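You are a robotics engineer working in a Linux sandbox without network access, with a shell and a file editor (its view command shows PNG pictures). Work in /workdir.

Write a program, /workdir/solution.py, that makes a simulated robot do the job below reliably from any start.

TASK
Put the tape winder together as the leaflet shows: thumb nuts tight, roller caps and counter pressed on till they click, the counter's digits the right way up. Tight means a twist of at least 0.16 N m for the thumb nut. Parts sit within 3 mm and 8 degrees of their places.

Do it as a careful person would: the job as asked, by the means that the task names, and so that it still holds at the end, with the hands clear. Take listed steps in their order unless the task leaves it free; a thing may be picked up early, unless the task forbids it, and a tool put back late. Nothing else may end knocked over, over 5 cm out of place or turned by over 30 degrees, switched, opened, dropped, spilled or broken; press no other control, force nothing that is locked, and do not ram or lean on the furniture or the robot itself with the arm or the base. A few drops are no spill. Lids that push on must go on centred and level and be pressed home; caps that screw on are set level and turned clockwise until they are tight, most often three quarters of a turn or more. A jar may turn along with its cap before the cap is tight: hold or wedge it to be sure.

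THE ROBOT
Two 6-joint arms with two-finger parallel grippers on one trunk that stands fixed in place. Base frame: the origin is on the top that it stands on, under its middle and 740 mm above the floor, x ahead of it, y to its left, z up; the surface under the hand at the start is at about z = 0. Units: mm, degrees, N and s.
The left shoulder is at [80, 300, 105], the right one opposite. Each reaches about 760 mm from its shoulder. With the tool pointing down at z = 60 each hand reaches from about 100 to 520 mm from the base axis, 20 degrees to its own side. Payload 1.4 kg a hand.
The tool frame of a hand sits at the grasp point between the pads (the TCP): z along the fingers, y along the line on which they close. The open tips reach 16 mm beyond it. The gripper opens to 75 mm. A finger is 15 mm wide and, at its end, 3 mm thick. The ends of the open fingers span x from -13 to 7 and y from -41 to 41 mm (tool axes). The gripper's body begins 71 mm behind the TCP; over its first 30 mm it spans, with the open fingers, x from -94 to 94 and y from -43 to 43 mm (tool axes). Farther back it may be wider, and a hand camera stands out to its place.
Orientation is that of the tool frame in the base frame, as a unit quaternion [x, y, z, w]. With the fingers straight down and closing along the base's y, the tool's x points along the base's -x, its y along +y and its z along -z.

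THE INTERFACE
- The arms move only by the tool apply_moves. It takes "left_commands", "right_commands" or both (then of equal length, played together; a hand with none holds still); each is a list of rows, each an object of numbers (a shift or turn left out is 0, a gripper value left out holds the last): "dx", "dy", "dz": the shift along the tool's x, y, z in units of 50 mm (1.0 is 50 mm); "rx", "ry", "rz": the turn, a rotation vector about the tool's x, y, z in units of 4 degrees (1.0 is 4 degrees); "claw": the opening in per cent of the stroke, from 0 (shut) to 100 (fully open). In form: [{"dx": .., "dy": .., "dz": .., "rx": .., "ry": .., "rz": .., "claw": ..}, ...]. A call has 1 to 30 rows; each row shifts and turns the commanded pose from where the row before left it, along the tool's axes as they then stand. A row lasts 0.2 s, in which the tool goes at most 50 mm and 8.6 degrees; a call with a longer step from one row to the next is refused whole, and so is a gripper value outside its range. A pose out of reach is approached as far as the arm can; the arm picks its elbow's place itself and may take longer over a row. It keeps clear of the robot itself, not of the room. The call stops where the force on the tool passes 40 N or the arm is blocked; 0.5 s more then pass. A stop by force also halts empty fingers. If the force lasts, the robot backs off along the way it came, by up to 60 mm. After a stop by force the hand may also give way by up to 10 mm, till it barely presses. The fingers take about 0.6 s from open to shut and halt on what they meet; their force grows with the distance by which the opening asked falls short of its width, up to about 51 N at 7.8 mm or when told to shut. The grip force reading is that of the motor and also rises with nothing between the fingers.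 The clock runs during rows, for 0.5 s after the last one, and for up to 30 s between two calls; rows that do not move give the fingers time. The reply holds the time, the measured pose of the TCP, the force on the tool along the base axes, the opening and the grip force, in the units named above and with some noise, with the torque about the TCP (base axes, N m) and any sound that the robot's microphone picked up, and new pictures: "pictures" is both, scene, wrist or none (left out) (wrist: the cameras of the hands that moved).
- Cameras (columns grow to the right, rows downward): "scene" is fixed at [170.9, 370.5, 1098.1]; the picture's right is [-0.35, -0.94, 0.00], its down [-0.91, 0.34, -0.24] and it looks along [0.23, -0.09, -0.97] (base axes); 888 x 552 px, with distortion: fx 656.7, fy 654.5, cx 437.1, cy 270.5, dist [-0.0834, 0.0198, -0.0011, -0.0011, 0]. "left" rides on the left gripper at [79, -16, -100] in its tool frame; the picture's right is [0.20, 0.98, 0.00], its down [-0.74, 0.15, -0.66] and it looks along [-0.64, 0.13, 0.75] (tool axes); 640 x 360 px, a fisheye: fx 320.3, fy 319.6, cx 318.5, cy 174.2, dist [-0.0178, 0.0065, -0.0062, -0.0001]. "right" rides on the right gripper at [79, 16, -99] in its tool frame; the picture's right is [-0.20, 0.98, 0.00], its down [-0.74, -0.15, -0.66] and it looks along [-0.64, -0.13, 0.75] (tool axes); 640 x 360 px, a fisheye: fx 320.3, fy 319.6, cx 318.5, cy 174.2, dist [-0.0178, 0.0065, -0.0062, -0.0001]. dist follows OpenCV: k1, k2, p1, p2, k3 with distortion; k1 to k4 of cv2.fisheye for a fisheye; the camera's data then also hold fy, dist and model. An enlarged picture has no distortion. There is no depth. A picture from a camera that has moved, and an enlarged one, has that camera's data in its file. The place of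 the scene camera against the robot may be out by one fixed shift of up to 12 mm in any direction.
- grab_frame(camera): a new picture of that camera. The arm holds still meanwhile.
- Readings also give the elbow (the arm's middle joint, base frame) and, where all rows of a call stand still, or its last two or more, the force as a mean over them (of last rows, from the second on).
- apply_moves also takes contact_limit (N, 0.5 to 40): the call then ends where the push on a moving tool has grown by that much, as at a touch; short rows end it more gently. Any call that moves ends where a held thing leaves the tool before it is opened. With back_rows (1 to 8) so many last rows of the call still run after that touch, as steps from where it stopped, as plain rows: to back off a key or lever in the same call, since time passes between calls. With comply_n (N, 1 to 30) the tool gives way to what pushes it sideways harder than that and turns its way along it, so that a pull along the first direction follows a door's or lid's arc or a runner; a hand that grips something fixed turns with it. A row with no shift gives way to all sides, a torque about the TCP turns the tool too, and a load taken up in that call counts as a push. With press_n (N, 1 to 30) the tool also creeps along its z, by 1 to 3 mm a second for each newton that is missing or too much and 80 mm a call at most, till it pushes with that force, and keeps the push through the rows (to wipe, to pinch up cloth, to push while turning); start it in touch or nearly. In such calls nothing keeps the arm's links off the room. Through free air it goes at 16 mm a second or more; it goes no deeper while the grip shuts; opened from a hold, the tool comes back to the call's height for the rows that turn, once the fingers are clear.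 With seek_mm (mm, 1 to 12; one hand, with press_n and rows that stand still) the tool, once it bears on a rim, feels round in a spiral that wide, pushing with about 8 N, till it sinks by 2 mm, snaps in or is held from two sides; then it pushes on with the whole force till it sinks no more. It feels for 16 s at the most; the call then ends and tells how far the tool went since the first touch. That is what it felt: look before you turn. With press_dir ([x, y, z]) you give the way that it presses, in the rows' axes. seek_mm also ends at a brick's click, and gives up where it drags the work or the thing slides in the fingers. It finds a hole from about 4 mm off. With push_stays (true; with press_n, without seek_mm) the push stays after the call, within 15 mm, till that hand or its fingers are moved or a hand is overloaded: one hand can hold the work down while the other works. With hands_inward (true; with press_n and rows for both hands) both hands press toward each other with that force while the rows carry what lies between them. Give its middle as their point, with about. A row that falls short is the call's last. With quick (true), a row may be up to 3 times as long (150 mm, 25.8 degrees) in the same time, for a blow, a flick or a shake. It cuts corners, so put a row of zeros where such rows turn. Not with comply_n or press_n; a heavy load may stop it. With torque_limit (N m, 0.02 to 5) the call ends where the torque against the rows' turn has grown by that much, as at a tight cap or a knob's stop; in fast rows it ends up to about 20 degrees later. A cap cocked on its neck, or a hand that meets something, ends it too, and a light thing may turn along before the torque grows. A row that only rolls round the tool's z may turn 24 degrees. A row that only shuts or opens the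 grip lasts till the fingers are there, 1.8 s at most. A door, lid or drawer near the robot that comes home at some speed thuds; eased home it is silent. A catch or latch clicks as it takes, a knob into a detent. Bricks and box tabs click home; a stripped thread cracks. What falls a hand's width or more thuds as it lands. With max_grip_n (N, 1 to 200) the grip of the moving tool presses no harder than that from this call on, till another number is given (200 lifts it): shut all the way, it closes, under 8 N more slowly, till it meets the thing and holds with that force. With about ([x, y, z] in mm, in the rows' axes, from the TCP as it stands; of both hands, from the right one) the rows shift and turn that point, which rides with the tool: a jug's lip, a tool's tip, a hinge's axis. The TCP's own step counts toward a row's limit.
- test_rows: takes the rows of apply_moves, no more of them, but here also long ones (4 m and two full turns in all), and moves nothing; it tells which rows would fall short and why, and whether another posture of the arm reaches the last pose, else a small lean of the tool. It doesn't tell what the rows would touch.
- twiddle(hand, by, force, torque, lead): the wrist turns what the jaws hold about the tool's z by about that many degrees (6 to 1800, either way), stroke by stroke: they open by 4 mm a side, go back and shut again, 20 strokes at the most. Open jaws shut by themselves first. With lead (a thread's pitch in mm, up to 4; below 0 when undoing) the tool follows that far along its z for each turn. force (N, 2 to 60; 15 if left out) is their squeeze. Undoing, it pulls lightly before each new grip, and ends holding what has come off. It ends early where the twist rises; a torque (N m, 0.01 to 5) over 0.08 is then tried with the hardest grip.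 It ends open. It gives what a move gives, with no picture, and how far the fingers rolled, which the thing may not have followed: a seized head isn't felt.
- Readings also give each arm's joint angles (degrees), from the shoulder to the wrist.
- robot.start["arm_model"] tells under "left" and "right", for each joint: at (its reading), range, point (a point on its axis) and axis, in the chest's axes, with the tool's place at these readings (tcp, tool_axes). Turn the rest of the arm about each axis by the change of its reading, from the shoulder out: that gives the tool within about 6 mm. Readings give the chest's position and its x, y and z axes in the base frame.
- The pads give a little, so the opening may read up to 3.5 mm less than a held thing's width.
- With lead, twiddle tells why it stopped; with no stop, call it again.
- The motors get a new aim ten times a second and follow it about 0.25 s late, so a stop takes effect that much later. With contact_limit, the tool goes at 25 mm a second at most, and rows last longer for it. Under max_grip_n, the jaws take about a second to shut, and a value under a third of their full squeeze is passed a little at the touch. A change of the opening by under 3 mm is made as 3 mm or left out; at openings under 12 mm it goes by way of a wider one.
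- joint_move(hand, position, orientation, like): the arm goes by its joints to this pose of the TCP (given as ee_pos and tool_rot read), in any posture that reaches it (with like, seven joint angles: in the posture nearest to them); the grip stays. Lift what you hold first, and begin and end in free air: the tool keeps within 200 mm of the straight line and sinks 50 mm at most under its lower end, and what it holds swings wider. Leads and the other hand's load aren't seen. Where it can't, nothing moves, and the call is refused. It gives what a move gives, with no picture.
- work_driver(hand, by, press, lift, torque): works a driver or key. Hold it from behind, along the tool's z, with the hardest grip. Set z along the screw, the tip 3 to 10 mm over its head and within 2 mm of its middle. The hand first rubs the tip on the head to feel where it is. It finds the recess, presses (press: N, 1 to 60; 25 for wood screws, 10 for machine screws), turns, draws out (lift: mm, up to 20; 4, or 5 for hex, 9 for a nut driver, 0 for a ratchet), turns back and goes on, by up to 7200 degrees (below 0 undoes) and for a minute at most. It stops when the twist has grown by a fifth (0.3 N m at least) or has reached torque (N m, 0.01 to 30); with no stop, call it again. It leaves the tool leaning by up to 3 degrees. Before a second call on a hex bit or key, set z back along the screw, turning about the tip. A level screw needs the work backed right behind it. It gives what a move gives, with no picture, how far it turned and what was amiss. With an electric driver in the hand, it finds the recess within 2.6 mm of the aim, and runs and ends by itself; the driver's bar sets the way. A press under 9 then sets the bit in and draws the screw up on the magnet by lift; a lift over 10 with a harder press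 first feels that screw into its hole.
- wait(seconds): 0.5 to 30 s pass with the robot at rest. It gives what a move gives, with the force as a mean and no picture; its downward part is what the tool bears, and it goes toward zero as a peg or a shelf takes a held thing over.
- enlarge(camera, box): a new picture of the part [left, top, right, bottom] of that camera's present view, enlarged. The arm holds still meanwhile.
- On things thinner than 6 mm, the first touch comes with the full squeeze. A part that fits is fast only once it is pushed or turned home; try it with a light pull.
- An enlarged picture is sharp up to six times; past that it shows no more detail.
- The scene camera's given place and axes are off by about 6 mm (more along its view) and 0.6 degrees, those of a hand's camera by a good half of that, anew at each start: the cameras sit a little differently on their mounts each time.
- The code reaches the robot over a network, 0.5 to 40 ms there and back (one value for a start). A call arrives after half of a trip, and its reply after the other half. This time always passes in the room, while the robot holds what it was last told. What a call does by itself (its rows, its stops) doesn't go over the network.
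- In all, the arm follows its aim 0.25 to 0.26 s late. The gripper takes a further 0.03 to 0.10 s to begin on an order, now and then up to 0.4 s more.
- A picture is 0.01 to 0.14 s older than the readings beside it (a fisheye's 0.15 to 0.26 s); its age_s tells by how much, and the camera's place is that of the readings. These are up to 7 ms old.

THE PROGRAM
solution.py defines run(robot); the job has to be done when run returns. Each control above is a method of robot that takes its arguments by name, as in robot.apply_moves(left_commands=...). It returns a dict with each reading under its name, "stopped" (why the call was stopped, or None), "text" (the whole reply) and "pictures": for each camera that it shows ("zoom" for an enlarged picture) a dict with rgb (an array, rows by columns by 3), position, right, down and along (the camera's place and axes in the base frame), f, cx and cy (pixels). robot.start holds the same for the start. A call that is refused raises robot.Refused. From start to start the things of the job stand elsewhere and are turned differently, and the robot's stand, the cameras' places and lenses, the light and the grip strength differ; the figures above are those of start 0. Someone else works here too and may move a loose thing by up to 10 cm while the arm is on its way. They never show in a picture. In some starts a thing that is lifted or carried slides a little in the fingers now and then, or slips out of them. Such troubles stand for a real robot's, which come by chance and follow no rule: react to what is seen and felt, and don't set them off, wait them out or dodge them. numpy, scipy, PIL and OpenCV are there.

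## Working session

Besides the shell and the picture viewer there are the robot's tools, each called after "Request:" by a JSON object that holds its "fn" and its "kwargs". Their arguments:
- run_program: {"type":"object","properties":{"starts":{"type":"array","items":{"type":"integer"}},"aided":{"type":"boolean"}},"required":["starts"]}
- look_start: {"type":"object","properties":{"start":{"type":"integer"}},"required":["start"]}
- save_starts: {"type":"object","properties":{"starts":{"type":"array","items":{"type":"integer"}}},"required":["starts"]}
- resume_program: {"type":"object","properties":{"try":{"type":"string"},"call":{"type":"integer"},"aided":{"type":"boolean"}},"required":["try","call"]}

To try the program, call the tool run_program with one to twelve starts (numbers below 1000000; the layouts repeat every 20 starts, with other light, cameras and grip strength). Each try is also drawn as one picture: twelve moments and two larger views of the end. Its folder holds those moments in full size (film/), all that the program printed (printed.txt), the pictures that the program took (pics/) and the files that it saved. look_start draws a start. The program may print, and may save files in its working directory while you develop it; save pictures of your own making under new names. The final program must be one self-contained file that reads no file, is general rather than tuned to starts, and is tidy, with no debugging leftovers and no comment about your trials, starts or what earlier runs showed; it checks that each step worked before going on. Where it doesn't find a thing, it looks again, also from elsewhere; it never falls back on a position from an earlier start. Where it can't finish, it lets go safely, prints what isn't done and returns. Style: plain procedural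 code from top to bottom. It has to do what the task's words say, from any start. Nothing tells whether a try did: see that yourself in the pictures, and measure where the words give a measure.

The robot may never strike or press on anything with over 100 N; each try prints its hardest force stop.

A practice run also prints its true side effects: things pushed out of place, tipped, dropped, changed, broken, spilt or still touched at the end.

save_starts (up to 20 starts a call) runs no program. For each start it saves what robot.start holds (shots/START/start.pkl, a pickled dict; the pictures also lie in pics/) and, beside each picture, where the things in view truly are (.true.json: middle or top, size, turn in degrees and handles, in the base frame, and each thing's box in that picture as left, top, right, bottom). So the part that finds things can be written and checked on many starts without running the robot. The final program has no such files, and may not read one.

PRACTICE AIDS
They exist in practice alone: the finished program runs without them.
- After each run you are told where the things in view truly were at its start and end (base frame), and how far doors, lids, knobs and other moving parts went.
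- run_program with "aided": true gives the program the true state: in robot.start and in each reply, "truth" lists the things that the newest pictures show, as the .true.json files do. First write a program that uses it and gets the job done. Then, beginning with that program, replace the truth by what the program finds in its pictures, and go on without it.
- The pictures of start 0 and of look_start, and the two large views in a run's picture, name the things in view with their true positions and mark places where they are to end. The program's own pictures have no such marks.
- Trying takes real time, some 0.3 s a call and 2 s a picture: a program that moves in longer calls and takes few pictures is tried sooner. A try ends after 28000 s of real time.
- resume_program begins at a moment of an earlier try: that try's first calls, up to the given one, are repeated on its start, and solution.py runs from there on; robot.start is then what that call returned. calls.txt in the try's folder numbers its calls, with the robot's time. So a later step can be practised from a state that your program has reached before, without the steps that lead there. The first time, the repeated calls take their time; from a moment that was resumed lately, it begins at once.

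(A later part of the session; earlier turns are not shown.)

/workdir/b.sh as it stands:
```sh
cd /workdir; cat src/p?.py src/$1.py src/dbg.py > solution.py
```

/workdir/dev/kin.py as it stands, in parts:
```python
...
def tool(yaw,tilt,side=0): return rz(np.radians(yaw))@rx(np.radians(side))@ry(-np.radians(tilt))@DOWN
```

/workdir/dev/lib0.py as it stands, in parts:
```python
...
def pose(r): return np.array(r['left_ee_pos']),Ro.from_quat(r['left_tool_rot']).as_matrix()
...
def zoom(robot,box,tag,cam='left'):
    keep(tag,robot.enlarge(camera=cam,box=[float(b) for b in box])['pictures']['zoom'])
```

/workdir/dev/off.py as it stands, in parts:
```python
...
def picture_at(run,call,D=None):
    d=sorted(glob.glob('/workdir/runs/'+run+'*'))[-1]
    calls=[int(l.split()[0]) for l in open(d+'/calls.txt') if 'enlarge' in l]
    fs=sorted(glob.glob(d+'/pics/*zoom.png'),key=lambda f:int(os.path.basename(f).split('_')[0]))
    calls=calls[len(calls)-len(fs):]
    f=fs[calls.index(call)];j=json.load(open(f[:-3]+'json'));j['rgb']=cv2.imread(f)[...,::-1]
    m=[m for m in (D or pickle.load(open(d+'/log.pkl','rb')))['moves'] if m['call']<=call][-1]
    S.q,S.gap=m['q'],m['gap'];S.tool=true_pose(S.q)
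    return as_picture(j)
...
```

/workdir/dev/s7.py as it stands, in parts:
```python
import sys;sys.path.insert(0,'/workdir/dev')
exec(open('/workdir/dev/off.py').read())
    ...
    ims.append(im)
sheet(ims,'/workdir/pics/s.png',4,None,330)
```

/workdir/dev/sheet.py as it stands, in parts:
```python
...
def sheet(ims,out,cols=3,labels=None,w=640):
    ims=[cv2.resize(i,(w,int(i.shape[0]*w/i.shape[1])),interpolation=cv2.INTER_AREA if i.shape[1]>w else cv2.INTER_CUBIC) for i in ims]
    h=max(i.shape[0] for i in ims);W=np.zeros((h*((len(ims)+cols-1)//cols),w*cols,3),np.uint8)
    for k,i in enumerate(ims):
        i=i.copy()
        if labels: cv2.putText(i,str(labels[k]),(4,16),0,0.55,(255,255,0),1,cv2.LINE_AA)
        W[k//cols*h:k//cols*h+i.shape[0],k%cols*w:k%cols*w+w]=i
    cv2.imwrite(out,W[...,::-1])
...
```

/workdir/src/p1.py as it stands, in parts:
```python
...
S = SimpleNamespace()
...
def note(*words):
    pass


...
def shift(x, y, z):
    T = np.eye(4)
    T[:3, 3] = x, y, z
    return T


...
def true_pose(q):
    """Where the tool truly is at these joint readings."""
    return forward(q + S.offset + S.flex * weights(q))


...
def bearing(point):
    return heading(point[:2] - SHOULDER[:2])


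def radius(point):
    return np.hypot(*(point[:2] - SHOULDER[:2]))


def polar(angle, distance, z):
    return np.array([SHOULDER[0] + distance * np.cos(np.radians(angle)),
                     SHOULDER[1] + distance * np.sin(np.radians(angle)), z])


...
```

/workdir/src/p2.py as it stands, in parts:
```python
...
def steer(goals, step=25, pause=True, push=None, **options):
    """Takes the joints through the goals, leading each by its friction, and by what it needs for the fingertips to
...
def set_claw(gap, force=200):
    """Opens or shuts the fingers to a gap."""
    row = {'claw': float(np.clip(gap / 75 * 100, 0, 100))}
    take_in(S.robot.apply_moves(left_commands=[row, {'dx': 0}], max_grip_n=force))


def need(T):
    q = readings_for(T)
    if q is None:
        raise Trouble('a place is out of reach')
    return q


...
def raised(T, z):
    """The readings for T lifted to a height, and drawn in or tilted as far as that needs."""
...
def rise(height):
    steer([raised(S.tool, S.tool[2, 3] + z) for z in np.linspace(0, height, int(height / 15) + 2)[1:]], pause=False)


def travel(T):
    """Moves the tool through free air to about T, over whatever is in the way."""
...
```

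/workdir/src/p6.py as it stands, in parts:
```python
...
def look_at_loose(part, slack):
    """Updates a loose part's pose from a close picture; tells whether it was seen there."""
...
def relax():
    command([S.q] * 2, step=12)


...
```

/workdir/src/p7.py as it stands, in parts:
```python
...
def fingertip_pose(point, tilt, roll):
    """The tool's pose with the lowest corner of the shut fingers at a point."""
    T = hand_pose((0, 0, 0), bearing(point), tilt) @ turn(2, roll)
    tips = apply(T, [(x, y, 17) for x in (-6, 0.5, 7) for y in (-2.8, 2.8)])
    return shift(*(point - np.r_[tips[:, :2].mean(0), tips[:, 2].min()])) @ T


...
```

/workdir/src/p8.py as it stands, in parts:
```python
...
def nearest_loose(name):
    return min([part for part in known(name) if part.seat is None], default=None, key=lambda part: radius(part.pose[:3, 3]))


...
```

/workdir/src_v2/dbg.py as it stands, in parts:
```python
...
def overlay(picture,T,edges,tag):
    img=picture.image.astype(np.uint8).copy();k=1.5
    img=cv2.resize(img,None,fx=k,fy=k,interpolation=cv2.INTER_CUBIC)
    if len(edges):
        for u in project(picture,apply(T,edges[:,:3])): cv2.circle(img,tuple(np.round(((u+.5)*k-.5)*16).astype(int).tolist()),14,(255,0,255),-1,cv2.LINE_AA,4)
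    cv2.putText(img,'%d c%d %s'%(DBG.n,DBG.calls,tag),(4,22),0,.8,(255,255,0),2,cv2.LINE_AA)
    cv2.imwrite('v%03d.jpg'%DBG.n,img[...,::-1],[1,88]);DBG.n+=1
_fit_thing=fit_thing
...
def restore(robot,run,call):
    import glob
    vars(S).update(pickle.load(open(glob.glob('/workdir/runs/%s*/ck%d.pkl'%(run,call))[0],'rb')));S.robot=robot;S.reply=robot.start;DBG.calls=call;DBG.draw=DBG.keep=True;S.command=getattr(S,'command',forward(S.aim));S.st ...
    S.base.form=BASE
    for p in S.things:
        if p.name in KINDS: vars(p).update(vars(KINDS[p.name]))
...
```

Request:
{"fn": "run_program", "kwargs": {"starts": [9,10,12,15]}}

```text
start 9: the program ran to its end; ended at 1250 s after 725 calls; force stops 0; side effects: none; picture: runs/035_start9/film.png
truly, at the start (base frame, mm): winder base middle [447.0, 295.0, 34.0], turned -138.0 degrees; lower flange middle [778.0, 445.0, 14.0], turned -135.0 degrees; lower flange middle [693.0, 361.0, 14.0], turned -135.0 degrees; full roll middle [701.0, 539.0, 14.0], turned -135.0 degrees; upper flange middle [375.0, 42.0, 12.0], turned -135.0 degrees; empty core middle [647.0, 484.0, 14.0], turned -135.0 degrees; crank flange middle [290.0, -42.0, 12.0], turned -135.0 degrees; guide roller middle [331.0, 120.0, 16.0], turned -135.0 degrees; guide roller middle [293.0, 82.0, 16.0], turned -135.0 degrees; guide roller middle [255.0, 44.0, 16.0], turned -135.0 degrees; thumb nut middle [170.0, 47.0, 13.0], turned 135.0 degrees; thumb nut middle [214.0, 3.0, 13.0], turned 135.0 degrees; roller cap middle [287.0, 164.0, 11.0], turned 135.0 degrees; roller cap middle [249.0, 126.0, 11.0], turned 135.0 degrees; roller cap middle [211.0, 88.0, 11.0], turned 135.0 degrees; counter middle [595.0, 433.0, 23.0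], turned -135.0 degrees
truly, at the end (base frame, mm): winder base middle [447.0, 295.0, 34.0], turned -138.0 degrees; lower flange middle [396.0, 222.0, 28.0], turned -138.0 degrees; lower flange middle [524.0, 337.0, 28.0], turned -142.0 degrees; full roll middle [523.0, 337.0, 31.0], turned -149.0 degrees; upper flange middle [524.0, 337.0, 49.0], turned -96.0 degrees; empty core middle [397.0, 222.0, 31.0], turned -154.0 degrees; crank flange middle [396.0, 222.0, 49.0], turned -141.0 degrees; guide roller middle [362.0, 296.0, 30.0], turned -101.0 degrees; guide roller middle [454.0, 379.0, 30.0], turned -87.0 degrees; guide roller middle [420.0, 324.0, 30.0], turned -79.0 degrees; thumb nut middle [524.0, 337.0, 75.0], turned -162.0 degrees; thumb nut middle [396.0, 222.0, 75.0], turned -173.0 degrees; roller cap middle [362.0, 296.0, 50.0], turned 167.0 degrees; roller cap middle [454.0, 379.0, 50.0], turned -171.0 degrees; roller cap middle [420.0, 324.0, 50.0], turned -167.0 degrees; counter middle [467.0, 272.0, 33.0], turned -138.0 degrees
Trying again: stopped in row 3 (left hand): the arm was blocked; the commanded pose is now the measured one
Trying again: the empty core was not where it had been
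Trying again: the full roll was not where it had been
Trying again: stopped in row 5 (left hand): the held thing left the tool; the commanded pose is now the measured one
Trying again: the thumb nut was not where it had been
The tape winder is put together.

start 10: the program ran to its end; ended at 962 s after 537 calls; force stops 0; side effects: none; picture: runs/035_start10/film.png
truly, at the start (base frame, mm): winder base middle [419.0, 243.0, 34.0], turned -135.0 degrees; lower flange middle [742.0, 410.0, 14.0], turned -135.0 degrees; lower flange middle [658.0, 325.0, 14.0], turned -135.0 degrees; full roll middle [666.0, 503.0, 14.0], turned -135.0 degrees; upper flange middle [346.0, -8.0, 12.0], turned -137.0 degrees; empty core middle [612.0, 449.0, 14.0], turned -135.0 degrees; crank flange middle [259.0, -90.0, 12.0], turned -137.0 degrees; guide roller middle [305.0, 71.0, 16.0], turned -137.0 degrees; guide roller middle [265.0, 34.0, 16.0], turned -137.0 degrees; guide roller middle [226.0, -3.0, 16.0], turned -137.0 degrees; thumb nut middle [141.0, 2.0, 13.0], turned 133.0 degrees; thumb nut middle [184.0, -43.0, 13.0], turned 133.0 degrees; roller cap middle [262.0, 116.0, 11.0], turned 133.0 degrees; roller cap middle [223.0, 79.0, 11.0], turned 133.0 degrees; roller cap middle [184.0, 42.0, 11.0], turned 133.0 degrees; counter middle [560.0, 397.0, 23.0], turned -135.0 degrees
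truly, at the end (base frame, mm): winder base middle [419.0, 243.0, 34.0], turned -135.0 degrees; lower flange middle [372.0, 168.0, 28.0], turned -165.0 degrees; lower flange middle [494.0, 290.0, 28.0], turned -121.0 degrees; full roll middle [495.0, 289.0, 31.0], turned -160.0 degrees; upper flange middle [494.0, 289.0, 49.0], turned -92.0 degrees; empty core middle [372.0, 169.0, 31.0], turned 93.0 degrees; crank flange middle [371.0, 169.0, 49.0], turned -135.0 degrees; guide roller middle [422.0, 328.0, 30.0], turned -86.0 degrees; guide roller middle [390.0, 272.0, 30.0], turned -87.0 degrees; guide roller middle [334.0, 241.0, 30.0], turned -88.0 degrees; thumb nut middle [494.0, 290.0, 75.0], turned -139.0 degrees; thumb nut middle [372.0, 169.0, 75.0], turned -179.0 degrees; roller cap middle [422.0, 328.0, 50.0], turned -177.0 degrees; roller cap middle [391.0, 272.0, 50.0], turned -172.0 degrees; roller cap middle [334.0, 241.0, 50.0], turned -177.0 degrees; counter middle [440.0, 222.0, 33.0], turned -135.0 degrees
Trying again: a place is out of reach
The tape winder is put together.

start 12: the program ran to its end; ended at 1002 s after 581 calls; force stops 0; side effects: none; picture: runs/035_start12/film.png
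truly, at the start (base frame, mm): winder base middle [430.0, 302.0, 34.0], turned -134.0 degrees; lower flange middle [778.0, 445.0, 14.0], turned -135.0 degrees; lower flange middle [693.0, 361.0, 14.0], turned -135.0 degrees; full roll middle [701.0, 539.0, 14.0], turned -135.0 degrees; upper flange middle [375.0, 42.0, 12.0], turned -135.0 degrees; empty core middle [647.0, 484.0, 14.0], turned -135.0 degrees; crank flange middle [290.0, -42.0, 12.0], turned -135.0 degrees; guide roller middle [331.0, 120.0, 16.0], turned -135.0 degrees; guide roller middle [293.0, 82.0, 16.0], turned -135.0 degrees; guide roller middle [255.0, 44.0, 16.0], turned -135.0 degrees; thumb nut middle [170.0, 47.0, 13.0], turned 135.0 degrees; thumb nut middle [214.0, 3.0, 13.0], turned 135.0 degrees; roller cap middle [287.0, 164.0, 11.0], turned 135.0 degrees; roller cap middle [249.0, 126.0, 11.0], turned 135.0 degrees; roller cap middle [211.0, 88.0, 11.0], turned 135.0 degrees; counter middle [595.0, 433.0, 23.0], turned -135.0 degrees
truly, at the end (base frame, mm): winder base middle [429.0, 302.0, 34.0], turned -134.0 degrees; lower flange middle [384.0, 227.0, 28.0], turned -147.0 degrees; lower flange middle [504.0, 350.0, 28.0], turned -138.0 degrees; full roll middle [503.0, 349.0, 31.0], turned -141.0 degrees; upper flange middle [503.0, 350.0, 49.0], turned -90.0 degrees; empty core middle [384.0, 227.0, 31.0], turned 83.0 degrees; crank flange middle [384.0, 227.0, 49.0], turned -134.0 degrees; guide roller middle [344.0, 298.0, 30.0], turned -107.0 degrees; guide roller middle [431.0, 387.0, 30.0], turned -77.0 degrees; guide roller middle [400.0, 330.0, 30.0], turned -74.0 degrees; thumb nut middle [504.0, 350.0, 75.0], turned -159.0 degrees; thumb nut middle [384.0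, 227.0, 75.0], turned -177.0 degrees; roller cap middle [345.0, 298.0, 50.0], turned 160.0 degrees; roller cap middle [431.0, 387.0, 50.0], turned -166.0 degrees; roller cap middle [401.0, 330.0, 50.0], turned -162.0 degrees; counter middle [451.0, 281.0, 33.0], turned -134.0 degrees
Trying again: the empty core was not where it had been
The tape winder is put together.

start 15: the program ran to its end; ended at 1067 s after 615 calls; force stops 0; side effects: none; picture: runs/035_start15/film.png
truly, at the start (base frame, mm): winder base middle [435.0, 291.0, 34.0], turned -133.0 degrees; lower flange middle [778.0, 445.0, 14.0], turned -135.0 degrees; lower flange middle [693.0, 361.0, 14.0], turned -135.0 degrees; full roll middle [701.0, 539.0, 14.0], turned -135.0 degrees; upper flange middle [375.0, 42.0, 12.0], turned -135.0 degrees; empty core middle [647.0, 484.0, 14.0], turned -135.0 degrees; crank flange middle [290.0, -42.0, 12.0], turned -135.0 degrees; guide roller middle [331.0, 120.0, 16.0], turned -135.0 degrees; guide roller middle [293.0, 82.0, 16.0], turned -135.0 degrees; guide roller middle [255.0, 44.0, 16.0], turned -135.0 degrees; thumb nut middle [170.0, 47.0, 13.0], turned 135.0 degrees; thumb nut middle [214.0, 3.0, 13.0], turned 135.0 degrees; roller cap middle [287.0, 164.0, 11.0], turned 135.0 degrees; roller cap middle [249.0, 126.0, 11.0], turned 135.0 degrees; roller cap middle [211.0, 88.0, 11.0], turned 135.0 degrees; counter middle [595.0, 433.0, 23.0], turned -135.0 degrees
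truly, at the end (base frame, mm): winder base middle [435.0, 291.0, 34.0], turned -133.0 degrees; lower flange middle [391.0, 215.0, 28.0], turned -147.0 degrees; lower flange middle [508.0, 341.0, 28.0], turned -137.0 degrees; full roll middle [507.0, 341.0, 31.0], turned -140.0 degrees; upper flange middle [508.0, 341.0, 49.0], turned -88.0 degrees; empty core middle [390.0, 215.0, 31.0], turned -136.0 degrees; crank flange middle [391.0, 215.0, 49.0], turned -135.0 degrees; guide roller middle [350.0, 285.0, 30.0], turned -106.0 degrees; guide roller middle [434.0, 376.0, 30.0], turned -85.0 degrees; guide roller middle [405.0, 319.0, 30.0], turned -76.0 degrees; thumb nut middle [508.0, 341.0, 75.0], turned -158.0 degrees; thumb nut middle [391.0, 215.0, 75.0], turned -177.0 degrees; roller cap middle [351.0, 285.0, 50.0], turned 160.0 degrees; roller cap middle [435.0, 376.0, 50.0], turned -176.0 degrees; roller cap middle [406.0, 319.0, 50.0], turned -160.0 degrees; counter middle [457.0, 271.0, 33.0], turned -133.0 degrees
Trying again: the empty core was not where it had been
Trying again: the full roll was not where it had been
The tape winder is put together.
```

```bash
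cd /workdir; cat > LL <<'E'
#!/bin/bash
# LL run from to
sed 's/np.float64//g' /workdir/runs/$1*/log.txt | grep -v 'settle\|found\|stops so far\|stray?\|joint_move' | awk -v a=$2 -v b=$3 '{n=substr($1,2)+0} n>=a && n<=b' | sed -E 's/([0-9]\.[0-9]{2})[0-9]+/\1/g; s/ +/ /g' | cut -c1-${4:-150}
E
chmod +x LL; ./LL 035_start12 0 290 | grep 'tray\|drag\|finger \[\|TROU\|loose\|=====\|>>' | sed -n '4,60p'
```

```text
[83] >> apply_moves {} | heard: snap
[87] ===== lower flange None
[90] tray [685.29 439.8 0. 0. 0. 45. ] 0.55
[90] drag 25 -90 [-50. 50. 0.]
[94] loose lower flange [695.38 354.29 -0.84] moved [ 2.09 -1.51 0.6 ] lean 0.4 0.69 0.27
[96] finger [-1.54 -0.6 -0.35] [-2.1, -0.7, 0.9]
[97] finger [ 1.1 -2.26 -0.63] [5.4, -1.0, 4.2]
[98] loose lower flange [693.01 357.45 -1.21] moved [ 0.53 -1.05 -0.37] lean 0.43 0.76 0.3
[99] finger [ 0.43 0.02 -0.36] [5.1, -1.2, 4.2]
[100] loose lower flange [678.02 374.43 -0.94] moved [ 0.55 -0.9 0.27] lean 0.42 0.76 0.3
[101] finger [ 0.54 0.6 -0.3 ] [5.8, 0.0, 5.0]
[102] loose lower flange [663.83 389.91 -0.9 ] moved [ 0.46 -0.9 0.05] lean 0.47 0.76 0.28
[103] finger [ 0.14 0.82 -0.11] [1.8, -0.1, 3.9]
[104] loose lower flange [648.8 404.78 -0.76] moved [ 0.34 -0.86 0.14] lean 0.46 0.76 0.29
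[110] loose lower flange [647.16 405.22 -0.64] moved [-1.64 0.44 0.12] lean 0.33 0.76 0.27
[112] loose lower flange [647.39 404.11 -1.66] moved [ 0.23 -1.11 -1.02] lean 0.45 0.89 0.3
[134] ===== lower flange None
[137] tray [687.28 440.05 0. 0. 0. 45. ] 0.69
[137] drag 42 -98 [-130. -30. 0.]
[141] loose lower flange [780.82 438.26 -2.52] moved [ 5.54 -1.79 -2.25] lean 0.49 0.73 0.28
[143] finger [-0.87 -0.05 -0.47] [1.0, 1.0, 3.8]
[144] finger [ 1.45 -0.59 -1.35] [5.9, 1.3, 3.9]
[145] loose lower flange [775.55 436.51 -3.3 ] moved [ 0.16 0.64 -0.78] lean 0.98 0.74 0.28
[146] finger [ 1.31 -1.17 -0.18] [5.3, 2.3, 3.7]
[147] loose lower flange [746.43 430.31 -2.13] moved [1.49 1.37 1.17] lean 0.53 0.73 0.28
[148] finger [ 1.06 -1.75 0.28] [5.2, 1.3, 3.6]
[149] loose lower flange [716.56 422.84 -1.68] moved [0.87 0.42 0.45] lean 0.56 0.75 0.27
[150] finger [ 1.77 -2.22 0.98] [5.7, 1.7, 3.0]
[151] loose lower flange [687.49 415.64 -0.93] moved [0.71 0.45 0.75] lean 0.94 0.76 0.29
[152] finger [ 0.91 -1.94 1.51] [4.3, 1.6, 3.4]
[153] loose lower flange [656.82 409.95 -0.48] moved [0.83 1.02 0.45] lean 0.56 0.74 0.27
[158] tray [684.82 441.95 0. 0. 0. 42. ] 0.67
[162] loose lower flange [655.09 411.02 -1.52] moved [-1.73 1.07 -1.05] lean 0.35 0.84 0.28
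[164] loose lower flange [655.08 410.51 -2.23] moved [-0.01 -0.51 -0.71] lean 0.4 0.92 0.28
[184] ===== empty core None
[187] tray [683.04 443.08 0. 0. 0. 45. ] 0.86
[187] drag 30 -90 [-60. -20. 0.]
[191] loose empty core [649.92 478.6 0.33] moved [ 2.88 -0.49 0.53] lean 0.4 0.99 0.52
[193] finger [-1.63 -0.61 -1.88] [0.2, -0.4, 3.9]
[194] finger [-1.25 3.22 -1.76] [-1.0, 0.1, 3.9]
[195] loose empty core [646.68 478.46 2.5 ] moved [ 3.74 -1.6 2.17] lean 10.83 0.84 0.83
[196] finger [-3.26 -0.58 -7.08] [5.0, 1.3, 3.2]
[197] loose empty core [617.96 471.1 7.14] moved [-0.05 5.24 4.64] lean 7.46 0.18 0.7
[203] loose empty core [647.66 477.23 5.61] moved [ 0.98 -1.23 3.11] lean 11.98 0.14 2.38
[208] TROUBLE the empty core was not where it had been
[214] loose empty core [624.26 465.46 -3.92] moved [ 0.69 -1.15 -3.04] lean 0.46 0.99 0.51
[216] loose empty core [624.57 466.18 -1.43] moved [0.31 0.72 2.49] lean 0.47 0.95 1.24
[240] ===== full roll None
[244] tray [668.82 440.67 0. 0. 0. 48. ] 0.81
[244] drag 42 -98 [-110. -90. 0.]
[248] loose full roll [690.27 527.92 -0.67] moved [-10.55 -4.75 -0.94] lean 0.16 0.78 0.28
[250] finger [-0.39 2. 0. ] [-0.2, -0.3, 3.0]
[251] finger [ 0.03 2.27 -0.1 ] [3.4, 1.3, 4.0]
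[252] loose full roll [685.22 525.4 -1.39] moved [ 0.66 2.27 -0.72] lean 1.62 0.76 0.39
[253] finger [0.78 0.51 0.42] [4.4, 3.1, 4.1]
[254] loose full roll [666.05 508.09 -0.95] moved [0.91 1.46 0.44] lean 1.7 0.78 0.31
[255] finger [0.78 0.8 1.21] [4.0, 1.9, 2.7]
```

```bash
cd /workdir && cat > dev/vc.py <<'E'
# raw zoom pictures at calls: vc.py RUN "[calls]" cols width
import sys,glob,os,cv2;sys.path.insert(0,'/workdir/dev');from sheet import sheet
d=sorted(glob.glob('/workdir/runs/'+sys.argv[1]+'*'))[-1]
calls=[int(l.split()[0]) for l in open(d+'/calls.txt') if 'enlarge' in l]
fs=sorted(glob.glob(d+'/pics/*zoom.png'),key=lambda f:int(os.path.basename(f).split('_')[0]))
calls=calls[len(calls)-len(fs):]
ims=[]
for c in eval(sys.argv[2]):
    if c in calls:
        im=cv2.imread(fs[calls.index(c)])[...,::-1].copy();cv2.putText(im,str(c),(5,40),0,1.3,(255,255,0),3);ims.append(im)
sheet(ims,'/workdir/pics/s.png',int(sys.argv[3]),None,int(sys.argv[4]))
E
python3 dev/vc.py 035_start12 "range(191,204)" 4 330; for s in 9 15 10; do echo == $s; ./LL 035_start$s 0 900 | awk '/===== empty core/{n=1} /===== upper/{n=0} n' | grep 'tray\|drag\|finger \[\|TROU\|loose\|=====\|>>' | head -40 | cut -c1-110; done
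```

```text
== 9
[270] ===== empty core None
[273] tray [659.08 440.53 0. 0. 0. 45. ] 0.81
[273] drag 30 -90 [-70. -20. 0.]
[277] loose empty core [654.23 486.61 1.01] moved [ 3.16 -1.92 -0.61] lean 0.02 0.05 2.52
[282] TROUBLE the empty core was not where it had been
[288] loose empty core [623.32 479.84 -0.95] moved [ 0.24 0.39 -2.25] lean 0.32 0.99 0.49
[290] loose empty core [623.59 480.34 0.13] moved [0.27 0.49 1.08] lean 0.27 0.95 1.14
[312] ===== full roll None
[315] tray [662.28 444.01 0. 0. 0. 42. ] 0.83
[315] drag 44 -107 [-120. -90. 0.]
[319] loose full roll [700.52 537.55 -0.37] moved [-5.76 -6.45 -0.4 ] lean 0.01 0.11 1.03
[324] TROUBLE the full roll was not where it had been
[329] tray [666.33 440.59 0. 0. 0. 48. ] 0.85
[329] drag 40 -90 [-100. -80. 0.]
[333] loose full roll [684.46 530.9 0.93] moved [ 2.13 -1.69 3.21] lean 0.19 0.76 0.31
[335] finger [-1.97 0.2 -0.82] [3.1, 1.1, 5.9]
[336] finger [ 0.05 1.16 -1.32] [4.7, 3.0, 4.1]
[337] loose full roll [679.41 528.91 0.01] moved [-1.12 1.97 -0.92] lean 0.97 0.73 0.3
[338] finger [ 0.32 1.88 -0.84] [4.9, 3.0, 4.2]
[339] loose full roll [656.36 511.58 0.54] moved [0.12 0.66 0.53] lean 1.14 0.78 0.33
[340] finger [-0.16 1.41 -0.42] [4.2, 2.9, 4.2]
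[341] loose full roll [632.6 492.39 0.98] moved [ 0.13 -0.06 0.44] lean 0.84 0.79 0.35
[342] finger [-0.08 0.61 -0.27] [4.7, 3.5, 4.2]
[343] loose full roll [609.44 472.8 0.94] moved [ 0.2 0.16 -0.03] lean 0.96 0.78 0.34
[344] finger [0.05 0.67 0.6 ] [5.1, 2.9, 3.7]
[345] loose full roll [586.33 453.48 2.32] moved [ 0.09 -0.72 1.37] lean 0.03 0.63 0.31
[352] loose full roll [585.58 453.57 1.17] moved [-0.75 0.09 -1.14] lean 0.2 0.75 0.28
[354] loose full roll [585.09 453.87 -0.15] moved [-0.48 0.3 -1.33] lean 0.27 0.75 0.29
== 15
[219] ===== empty core None
[222] tray [683.7 449.87 0. 0. 0. 45. ] 0.82
[222] drag 30 -90 [-70. -30. 0.]
[226] loose empty core [650.29 482.34 2.27] moved [-5.41 -3.53 -0.39] lean 0.16 0.99 0.55
[228] finger [-1.12 1.6 -1.55] [-0.4, 0.4, 1.8]
[229] finger [ 1.42 1.67 -1.47] [4.4, 2.2, 3.7]
[230] loose empty core [645.17 480.13 2.03] moved [-0.66 0.85 -0.24] lean 0.06 0.94 0.78
[231] finger [-2.34 1.08 -7.56] [4.0, 1.5, 4.0]
[232] loose empty core [624.12 477.81 3.22] moved [4.38 7.38 1.19] lean 0.01 0.23 0.86
[237] tray [681.17 448.13 0. 0. 0. 45. ] 0.82
[237] drag 30 -90 [-60. -20. 0.]
[241] loose empty core [637.19 469.76 2.88] moved [ -7.98 -10.37 0.85] lean 0.14 0.98 0.54
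[243] finger [-2.05 -0.32 -2.24] [3.5, 1.0, 4.2]
[244] finger [-0.54 0.34 -2.24] [4.7, 2.5, 4.0]
[245] loose empty core [632.62 467.85 4.44] moved [ 1.36 -0.08 1.56] lean 7.42 0.87 0.88
[246] finger [-2.65 -1.23 -7.21] [3.3, 1.1, 4.3]
[247] loose empty core [601.96 457.61 9.8 ] moved [-1.84 0.18 5.35] lean 3.21 0.21 0.83
[253] loose empty core [632.53 467.15 7.09] moved [-0.1 -0.7 2.64] lean 6.16 0.23 2.44
[258] TROUBLE the empty core was not where it had been
[264] loose empty core [614.96 464.84 3.3 ] moved [1.7 1.45 2.29] lean 0.3 0.99 0.54
[266] loose empty core [612.97 464.73 0.29] moved [-1.99 -0.11 -3. ] lean 0.25 0.94 0.63
[270] loose empty core [613.67 463.05 1.93] moved [ 0.7 -1.68 1.63] lean 0.22 0.96 0.69
[293] ===== full roll None
[296] tray [671. 444.57 0. 0. 0. 48. ] 0.8
[296] drag 44 -107 [-120. -100. 0.]
[300] loose full roll [702.01 543.33 2.1 ] moved [-8.99 2.76 0.5 ] lean 0.01 0.15 0.96
[305] TROUBLE the full roll was not where it had been
[310] tray [672.04 446.33 0. 0. 0. 48. ] 0.81
[310] drag 40 -90 [-100. -80. 0.]
[314] loose full roll [688.59 532.99 2.29] moved [ 0.55 -1.34 2.97] lean 0.15 0.81 0.3
[316] finger [-2.17 1.19 0.21] [-5.2, -1.4, 3.8]
[317] finger [0.9 4.11 0.63] [8.6, 4.1, 4.1]
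[318] loose full roll [685.44 531.2 2. ] moved [-0.44 0.04 -0.29] lean 0.08 0.65 0.3
[319] finger [ 1.38 2.04 -0.28] [5.0, 3.4, 3.8]
[320] loose full roll [662.41 512.63 1.52] moved [ 0.04 2.41 -0.48] lean 1.06 0.81 0.28
[321] finger [-0.4 0.37 -0.51] [4.7, 3.2, 2.8]
[322] loose full roll [637.39 493.86 1.66] moved [0.21 1.65 0.14] lean 0.05 0.72 0.29
[323] finger [ 0.59 1.21 -0.22] [3.6, 3.3, 3.8]
[324] loose full roll [614.81 475.74 2.07] moved [-0.2 -0.17 0.41] lean 0.79 0.79 0.28
[325] finger [ 1.39 1.44 -0.37] [3.4, 3.9, 4.0]
== 10
[160] ===== empty core None
[164] loose empty core [590.68 459.92 8.37] moved [1.12 0.66 1.06] lean 0.32 0.98 0.55
[166] loose empty core [589.14 459.41 7.9 ] moved [-1.54 -0.51 -0.47] lean 0.31 0.95 0.7
[194] ===== full roll None
[198] tray [630.25 428.72 0. 0. 0. 42. ] 0.83
[198] drag 30 -90 [-70. -40. 0.]
[202] loose full roll [649.53 516.58 8.78] moved [ 3.29 -0.14 4.13] lean 0.16 0.82 0.37
[204] finger [-1.27 -0.5 -3.86] [-1.8, -1.5, 1.2]
[205] finger [-3.05 -1.98 -5.19] [5.4, 2.8, 4.6]
[206] loose full roll [637.55 511.17 6.49] moved [-3.02 0.18 -2.29] lean 0.2 0.73 0.35
[207] finger [-4.87 -0.48 -5.72] [3.8, 2.8, 4.1]
[208] loose full roll [615.87 503.19 6.23] moved [ 1.36 2.6 -0.26] lean 0.2 0.75 0.34
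[209] finger [-5.82 0.88 -5.16] [3.9, 2.6, 3.9]
[210] loose full roll [594.25 492.81 6.19] moved [ 0.31 0.28 -0.04] lean 1.39 0.82 0.35
[211] finger [-4.56 0.72 -4.85] [6.9, 4.1, 4.6]
[212] loose full roll [575.32 480.52 6.38] moved [ 0.72 -0.14 0.2 ] lean 0.18 0.84 0.41
[218] loose full roll [584.86 485.2 11.12] moved [9.54 4.68 4.73] lean 0.17 0.77 0.38
[218] TROUBLE a place is out of reach
[224] loose full roll [582.79 484.51 9.83] moved [-2.07 -0.69 -1.28] lean 0.23 0.76 0.4
[226] loose full roll [577.22 483.18 7.48] moved [-5.57 -1.33 -2.35] lean 0.21 0.83 0.39
```

View /workdir/pics/s.png

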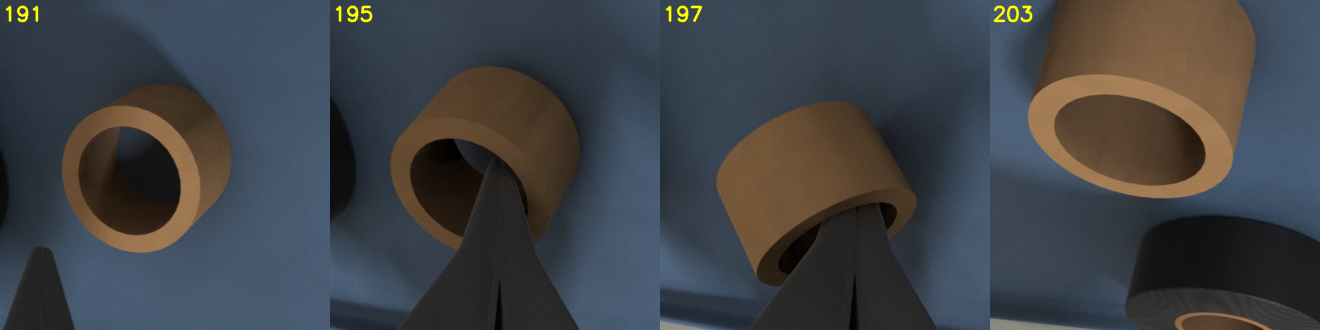

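```bash
cd /workdir && ./LL 035_start9 84 270 | grep 'tray\|drag\|finger \[\|TROU\|=====\|>>\|plan' | cut -c1-130;  ./LL 035_start9 400 725 | grep -B3 -A14 'left the tool' | head -40| cut -c1-130; cat > dev/vo.py <<'E'
# overlays at calls: vo.py RUN "[calls]" cols width  (last overlay of each call)
import sys,glob,os,cv2,pickle;sys.path.insert(0,'/workdir/dev');from sheet import sheet
d=sorted(glob.glob('/workdir/runs/'+sys.argv[1]+'*'))[-1]
ims=[]
for c in eval(sys.argv[2]):
    for f in sorted(glob.glob(d+'/v*_c%d.jpg'%c))[-int(sys.argv[5] if len(sys.argv)>5 else 1):]: ims.append(cv2.imread(f)[...,::-1])
sheet(ims,'/workdir/pics/s.png',int(sys.argv[3]),None,int(sys.argv[4]))
E
sed -i "s/cv2.imwrite('v%03d.jpg'%DBG.n,/cv2.imwrite('v%04d_c%d.jpg'%(DBG.n,DBG.calls),/" src/dbg.py; python3 dev/vc.py 035_start10 "[212,218,224,226]" 4 330; du -sh runs; df -h . | tail -1
```

```text
[87] TROUBLE stopped in row 3 (left hand): the arm was blocked; the commanded pose is now the measured one
[94] plan counter ((-46.52), 16, 0) 13.16
[111] ===== lower flange None
[111] plan lower flange None inf
[114] tray [693.92 445.38 0. 0. 0. 45. ] 0.54
[114] drag 30 -90 [-50. 50. 0.]
[120] finger [-1.49 0.54 -0.53] [-2.1, -1.5, 1.9]
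[121] finger [ 2.12 -2.41 -0.82] [5.2, -0.7, 4.3]
[123] finger [ 2.19 -0.32 -0.88] [5.0, -0.1, 3.3]
[125] finger [ 0.6 1.38 -0.76] [3.9, 0.4, 4.9]
[127] finger [-0.54 1.9 -0.55] [1.6, -1.0, 4.5]
[130] plan lower flange None inf
[133] tray [692.35 447.66 0. 0. 0. 45. ] 0.53
[133] plan lower flange ((0.16), 37, 0) 13.05
[158] ===== lower flange None
[158] plan lower flange None inf
[161] tray [692.14 450.26 0. 0. 0. 45. ] 0.7
[161] drag 42 -98 [-130. -30. 0.]
[165] plan lower flange None inf
[168] tray [692.37 446.42 0. 0. 0. 45. ] 0.68
[168] drag 44 107 [-80. -70. 0.]
[174] finger [-5.12 -0.79 -2.61] [-0.6, 0.2, 2.3]
[175] finger [ 0.38 2.81 -2.23] [3.1, 0.9, 2.2]
[177] finger [-1.42 2.25 -4.63] [6.4, 2.9, 3.4]
[180] plan lower flange None inf
[183] tray [682.16 441.85 0. 0. 0. 45. ] 0.68
[183] drag 44 -107 [-150. -20. 0.]
[189] finger [-1.68 -0.83 -2.81] [-4.1, 0.1, 2.7]
[190] finger [-0.19 0.09 -2.84] [4.9, 1.8, 2.9]
[192] finger [-1.42 -4.28 -4.9 ] [4.3, -0.3, 2.9]
[195] plan lower flange None inf
[198] tray [681.77 439.96 0. 0. 0. 45. ] 0.67
[198] drag 42 -98 [-130. -20. 0.]
[204] finger [-3.11 0.92 -1.92] [0.4, 0.4, 2.2]
[205] finger [ 0.35 0.47 -2.06] [5.4, 0.6, 3.8]
[207] finger [ 0.73 -2.5 -4.32] [5.6, 0.5, 2.6]
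[210] plan lower flange None inf
[213] tray [675.31 439.68 0. 0. 0. 42. ] 0.66
[213] drag 40 -90 [-110. -20. 0.]
[219] finger [-1.19 -1.35 -1.19] [2.1, 0.8, 4.5]
[220] finger [ 1.81 0.31 -1.1 ] [6.0, 0.9, 2.7]
[222] finger [ 1.26 -2.18 -0.95] [6.0, 1.7, 4.3]
[224] finger [ 0.59 -2.82 -3.17] [4.4, 0.7, 2.4]
[227] plan lower flange None inf
[230] tray [665.02 436.07 0. 0. 0. 45. ] 0.66
[230] drag 35 -90 [-100. -10. 0.]
[236] finger [-2.42 -0.79 -1.12] [-3.1, -0.5, 4.2]
[237] finger [ 1.27 0.3 -1.26] [4.6, 0.5, 4.0]
[239] finger [ 1.34 -1.19 -0.88] [5.2, 1.0, 2.8]
[241] finger [ 0.38 -1.41 -3.22] [6.1, 1.2, 2.8]
[244] plan lower flange ((-9.05), 40, 0) 21.47
[270] ===== empty core None
[270] plan empty core None inf
[441] grasp miss [ 0.88 -0.17 0.46 0.08 -0.49 -0.15]
[442] gap 29.0 30 16.3
[444] held thumb nut [ 0.83 0.2 0.71 0.54 -0.26 -0. ] 0.72
[445] TROUBLE stopped in row 5 (left hand): the held thing left the tool; the commanded pose is now the measured one
[455] plan thumb nut ((-78.60), 19, 0) 5.41
[459] loose thumb nut [214.58 44.37 2.44] moved [-2.38 1.56 -0.73] lean 0.0 0.04 1.4
[466] TROUBLE the thumb nut was not where it had been
[468] plan thumb nut ((-66.27), 19, 0) 1.6
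[472] loose thumb nut [174.4 37.48 4.69] moved [-0.72 -0.55 1.71] lean 0.1 0.66 0.25
[474] loose thumb nut [175.55 37.73 4.75] moved [1.15 0.26 0.05] lean 0.15 0.74 0.25
[475] grasp miss [ 1.03 0.72 0.03 0.04 -0.19 -0.07]
[476] gap 29.0 30 16.3
[478] held thumb nut [ 0.86 0.03 -0.47 -0.17 -0.5 -0. ] 0.78
[481] base [ 0.69 1.26 -0.61 -0.11 0.03 -0.2 ] 0.8
[481] held? [ 0.16 -0.03 -0.21 0.01 0.07 0. ] 0.82
[483] base [ 0.22 0.07 -1.13 -0.16 0.04 -0.19] 0.83
[483] held? [ 0.17 -0.02 -0.21 0.01 0.08 -0. ] 0.83
[483] line up [-0.28 7.16 -1.7 ] askew 0.54
3.2G	runs
/dev/vda        252G  6.5G   75G   8% /
```

View /workdir/pics/s.png

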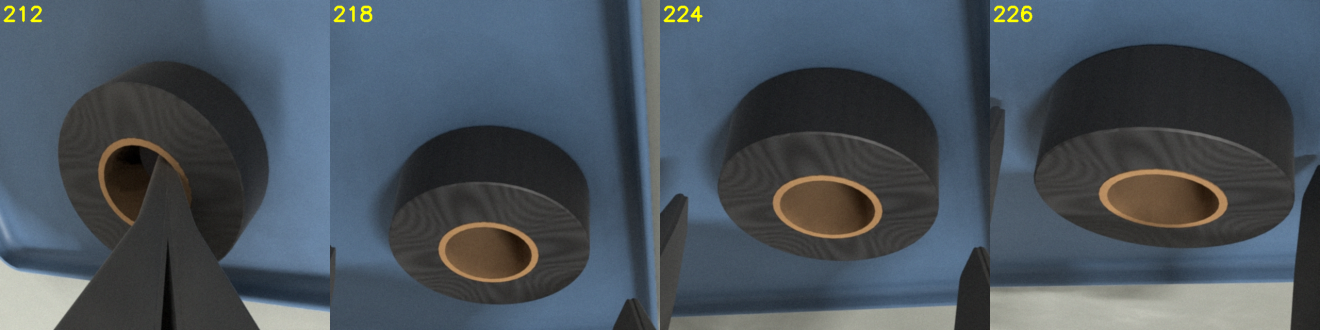

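```bash
cd /workdir && ./LL 035_start9 158 244 | grep 'drag\|finger \[\|loose' | cut -c1-110; ./LL 035_start9 56 100 | tail -32 | cut -c1-130;  python3 dev/vc.py 035_start9 "[172,176,178,187,191,193,202,206,208,221,223,225]" 6 260
```

```text
[161] drag 42 -98 [-130. -30. 0.]
[165] loose lower flange [784.37 450.42 0.72] moved [ 4.23 0.16 -1.35] lean 0.41 0.74 0.28
[168] drag 44 107 [-80. -70. 0.]
[172] loose lower flange [784.14 453.15 0.99] moved [-0.23 2.73 0.28] lean 0.07 0.71 0.27
[174] finger [-5.12 -0.79 -2.61] [-0.6, 0.2, 2.3]
[175] finger [ 0.38 2.81 -2.23] [3.1, 0.9, 2.2]
[176] loose lower flange [783.64 452.49 -0.39] moved [-0.33 1.03 -1.38] lean 0.29 0.78 0.28
[177] finger [-1.42 2.25 -4.63] [6.4, 2.9, 3.4]
[178] loose lower flange [774.16 441.85 0.06] moved [10.78 6.55 0.46] lean 0.28 0.79 0.28
[183] drag 44 -107 [-150. -20. 0.]
[187] loose lower flange [776.22 438.76 2.23] moved [ 2.05 -3.09 2.17] lean 0.26 0.63 0.28
[189] finger [-1.68 -0.83 -2.81] [-4.1, 0.1, 2.7]
[190] finger [-0.19 0.09 -2.84] [4.9, 1.8, 2.9]
[191] loose lower flange [771.82 439.87 0.07] moved [ 1.85 1.09 -2.16] lean 0.46 0.73 0.28
[192] finger [-1.42 -4.28 -4.9 ] [4.3, -0.3, 2.9]
[193] loose lower flange [757.77 435.96 0.24] moved [15.76 4.66 0.17] lean 0.57 0.74 0.28
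[198] drag 42 -98 [-130. -20. 0.]
[202] loose lower flange [758.12 435.77 1.41] moved [ 0.36 -0.19 1.17] lean 0.28 0.74 0.28
[204] finger [-3.11 0.92 -1.92] [0.4, 0.4, 2.2]
[205] finger [ 0.35 0.47 -2.06] [5.4, 0.6, 3.8]
[206] loose lower flange [755.28 435.36 -0.19] moved [ 1.42 1.27 -1.6 ] lean 0.46 0.77 0.27
[207] finger [ 0.73 -2.5 -4.32] [5.6, 0.5, 2.6]
[208] loose lower flange [739.31 431.68 0.32] moved [14.29 4.22 0.51] lean 0.56 0.74 0.35
[213] drag 40 -90 [-110. -20. 0.]
[217] loose lower flange [739.79 431.34 0.9 ] moved [ 0.48 -0.34 0.57] lean 0.34 0.75 0.28
[219] finger [-1.19 -1.35 -1.19] [2.1, 0.8, 4.5]
[220] finger [ 1.81 0.31 -1.1 ] [6.0, 0.9, 2.7]
[221] loose lower flange [738.17 431.67 0.11] moved [ 3.1 0. -0.78] lean 0.49 0.78 0.28
[222] finger [ 1.26 -2.18 -0.95] [6.0, 1.7, 4.3]
[223] loose lower flange [720.59 426.07 0.37] moved [8.51 1.68 0.26] lean 0.43 0.78 0.27
[224] finger [ 0.59 -2.82 -3.17] [4.4, 0.7, 2.4]
[225] loose lower flange [713.02 424.07 0.87] moved [18.72 3.09 0.5 ] lean 0.44 0.82 0.3
[230] drag 35 -90 [-100. -10. 0.]
[234] loose lower flange [713.42 424.06 1.21] moved [ 0.4 -0.01 0.34] lean 0.29 0.74 0.27
[236] finger [-2.42 -0.79 -1.12] [-3.1, -0.5, 4.2]
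[237] finger [ 1.27 0.3 -1.26] [4.6, 0.5, 4.0]
[238] loose lower flange [711.09 424.82 0.36] moved [ 1.65 0.24 -0.85] lean 0.37 0.8 0.31
[239] finger [ 1.34 -1.19 -0.88] [5.2, 1.0, 2.8]
[240] loose lower flange [688.87 420.03 0.68] moved [ 8.48 -0.19 0.33] lean 0.4 0.78 0.28
[241] finger [ 0.38 -1.41 -3.22] [6.1, 1.2, 2.8]
[242] loose lower flange [670.05 418.01 1.14] moved [12.89 1.25 0.46] lean 0.46 0.78 0.28
[56] ===== counter None
[56] plan counter ((-44.42), 22, 10) 26.23
[60] loose counter [599.76 438.38 1.27] moved [-0.26 1.62 -0.4 ] lean 0.27 0.83 0.31
[62] loose counter [600.09 438.08 -0.1 ] moved [ 0.33 -0.3 -1.38] lean 0.27 0.84 0.45
[64] loose counter [600.45 438.02 1.06] moved [ 0.36 -0.06 1.16] lean 0.18 0.78 0.6
[64] grasp miss [-0.73 1.36 -0.57 -0.74 -0.44 0.32]
[65] gap 41.8 40 32.0
[67] held counter [ 0.65 -0.5 0.32 -0.01 0.29 -0.58] 0.83
[70] base [-0.53 -0.01 -0.54 -0.01 -0.08 -0.11] 0.76
[70] held? [0.03 0.07 0.1 0.44 0.03 0.09] 0.83
[71] held counter [-0.05 0.03 0.12 0.31 0.16 0.22] 0.74
[73] base [-0.94 -0.64 0.63 0.06 -0.04 0.21] 0.77
[73] held? [ 0.09 0.02 -0.07 0.09 -0.14 -0.06] 0.78
[73] line up [-0.22 7.42 -3.4 ] askew 0.55
[77] base [ 0.64 0.67 -0.08 0.13 0.05 -0.13] 0.75
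[77] held? [ 0.04 0.01 -0.1 0.11 0.01 -0.03] 0.78
[77] line up [ 0.59 6.95 -0.25] askew 0.17
[78] lowered [ 0.69 -1.24 2. -1.27 -1.26 0.04] inside 5.5 [-1.6, 1.2, 0.9]
[81] press 10 [2.1, 1.2, 11.6] [ 1.69 -3.01 -0.82 -0.39 -0.67 0.1 ]
[82] press 16 [-1.0, 0.1, 17.4] [ 2.6 -4.7 -1.9 -0.58 -1.06 0.23]
[83] press 21 [-0.5, -0.2, 23.1] [ 5.09 -6.25 -4.39 -0.93 -1.41 0.24]
[84] press 26 [2.5, -0.3, 27.0] [ 6.29 -7.31 -8.68 -1.57 -1.89 0.19]
[85] press 30 [1.4, 0.2, 33.3] [ 7.25 -6.74 -9.28 -1.55 -1.94 0.06]
[86] press 34 [1.7, 1.1, 36.1] [ 6.36 -8.29 -9.4 -1.62 -1.98 0.29]
[87] TROUBLE stopped in row 3 (left hand): the arm was blocked; the commanded pose is now the measured one
[94] base [ 1.34 -0.79 -0.67 -0.14 -0.17 0.05] 0.82
[94] on seat counter [ 0.33 -0.56 1.22 0.49 -0.24 1.07] 0.79 0.36
[94] plan counter ((-46.52), 16, 0) 13.16
[98] loose counter [472.35 276.43 14.04] moved [0.47 0.91 1.21] lean 0.31 0.98 0.4
[100] loose counter [472.71 277.29 13.78] moved [ 0.36 0.87 -0.26] lean 0.25 0.96 0.56
```

View /workdir/pics/s.png

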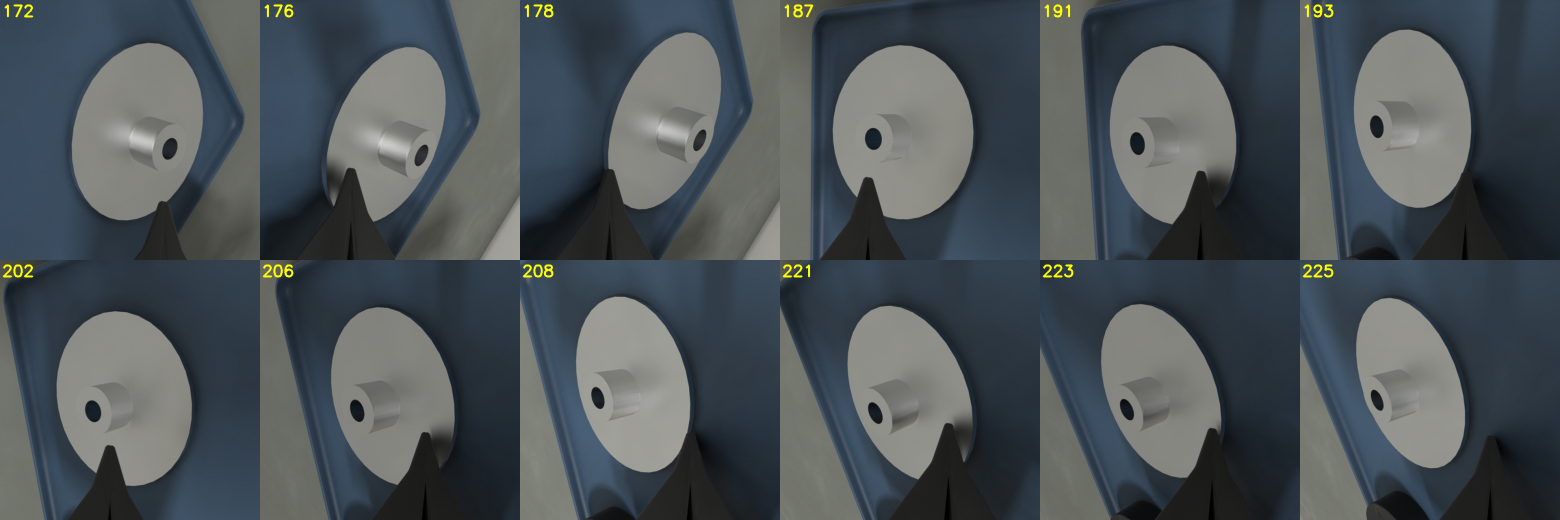

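```bash
cd /workdir && for f in runs/03[045]*/log.txt; do echo -n "${f:5:11}: "; grep -A1 'heard: snap' $f | grep press | awk '{printf "%s(%s) ",$3,$6}' | tr -d ']'; echo; done; ./LL 035_start9 100 111 | cut -c1-130; cat > src/t13.py <<'E'
def run(robot):
    restore(robot,'035_start9',227)
    part=nearest_loose('lower flange');set_claw(0)
    for tilt,roll,force,step,sign in ((35,-90,4,8,1),(35,-90,8,8,-1),(35,-90,8,8,1),(35,-90,2,8,-1),(35,-90,2,8,1),(35,-90,4,2,-1),(35,-90,4,2,1),(35,-90,4,40,-1),(35,-90,4,40,1),(35,0,4,8,1),(35,-45,4,8,1)):
        start=polar(bearing(part.pose[:3,3]),radius(part.pose[:3,3])-29,part.pose[2,3]+3)
        T=fingertip_pose(start,tilt,roll)
        travel(true_pose(raised(T,T[2,3]+30)));look_at_loose(part,8)
        start=polar(bearing(part.pose[:3,3]),radius(part.pose[:3,3])-29,part.pose[2,3]+3)
        T=fingertip_pose(start,tilt,roll)
        steer([raised(T,T[2,3]+12),need(shift(0,0,2)@T)],step=10)
        steer([need(T)],push=(0,0,-force));look_at_loose(part,4)
        way=-sign*(polar(bearing(start),1,0)-polar(0,0,0));a,b=S.tool[:3,3],part.pose[:3,3]
        steer([need(fingertip_pose(start+m*way,tilt,roll)) for m in (np.linspace(0,16,4)[1:] if step<20 else [16])],step=step,pause=False,push=.37*force*way+(0,0,-force))
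        part.pose=shift(*(S.tool[:3,3]-a)[:2]*.7,0)@part.pose
        look_at_loose(part,8)
        note('RES',tilt,roll,force,step,sign,'finger',(S.tool[:3,3]-a)@way,'part',(part.pose[:3,3]-b)@way,S.reply['left_contact_force'])
        relax();rise(20)
E
sh b.sh t13
```

```text
030_start10: 21(21.0) 
030_start12: 26(26.8) 
030_start13: 16(16.1) 26(26.5) 26(26.0) 
030_start9/: 16(16.8) 
034_start10: 21(21.3) 
034_start12: 30(31.2) 
034_start14: 16(17.4) 
034_start15: 
034_start16: 26(26.2) 
034_start9/: 21(21.9) 
035_start10: 16(16.3) 16(15.4) 26(24.0) 21(20.0) 
035_start12: 21(21.0) 26(26.0) 30(30.7) 16(18.3) 
035_start15: 21(24.3) 26(23.4) 16(16.5) 26(24.3) 
035_start9/: 16(16.7) 21(20.8) 16(17.1) 16(17.4) 
[100] loose counter [472.71 277.29 13.78] moved [ 0.36 0.87 -0.26] lean 0.25 0.96 0.56
[102] grasp miss [ 0.53 1.38 1.01 -0.52 -0.43 -0.03]
[103] gap 39.4 40 32.3
[106] press 10 [0.3, 0.3, 12.4] [ 0.19 -0.32 1.11 -0.23 -0.08 0.04]
[107] press 16 [0.9, 0.5, 16.7] [ 0.17 -1.62 -0.64 -0.51 -0.08 0.16]
[111] base [-0.75 0.49 0.24 0.08 -0.11 -0.06] 0.84
[111] on seat counter [ 0.22 -0.95 0.08 0.38 -0.18 -0.37] 0.99 0.39
[111] ===== lower flange None
[111] plan lower flange None inf
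```

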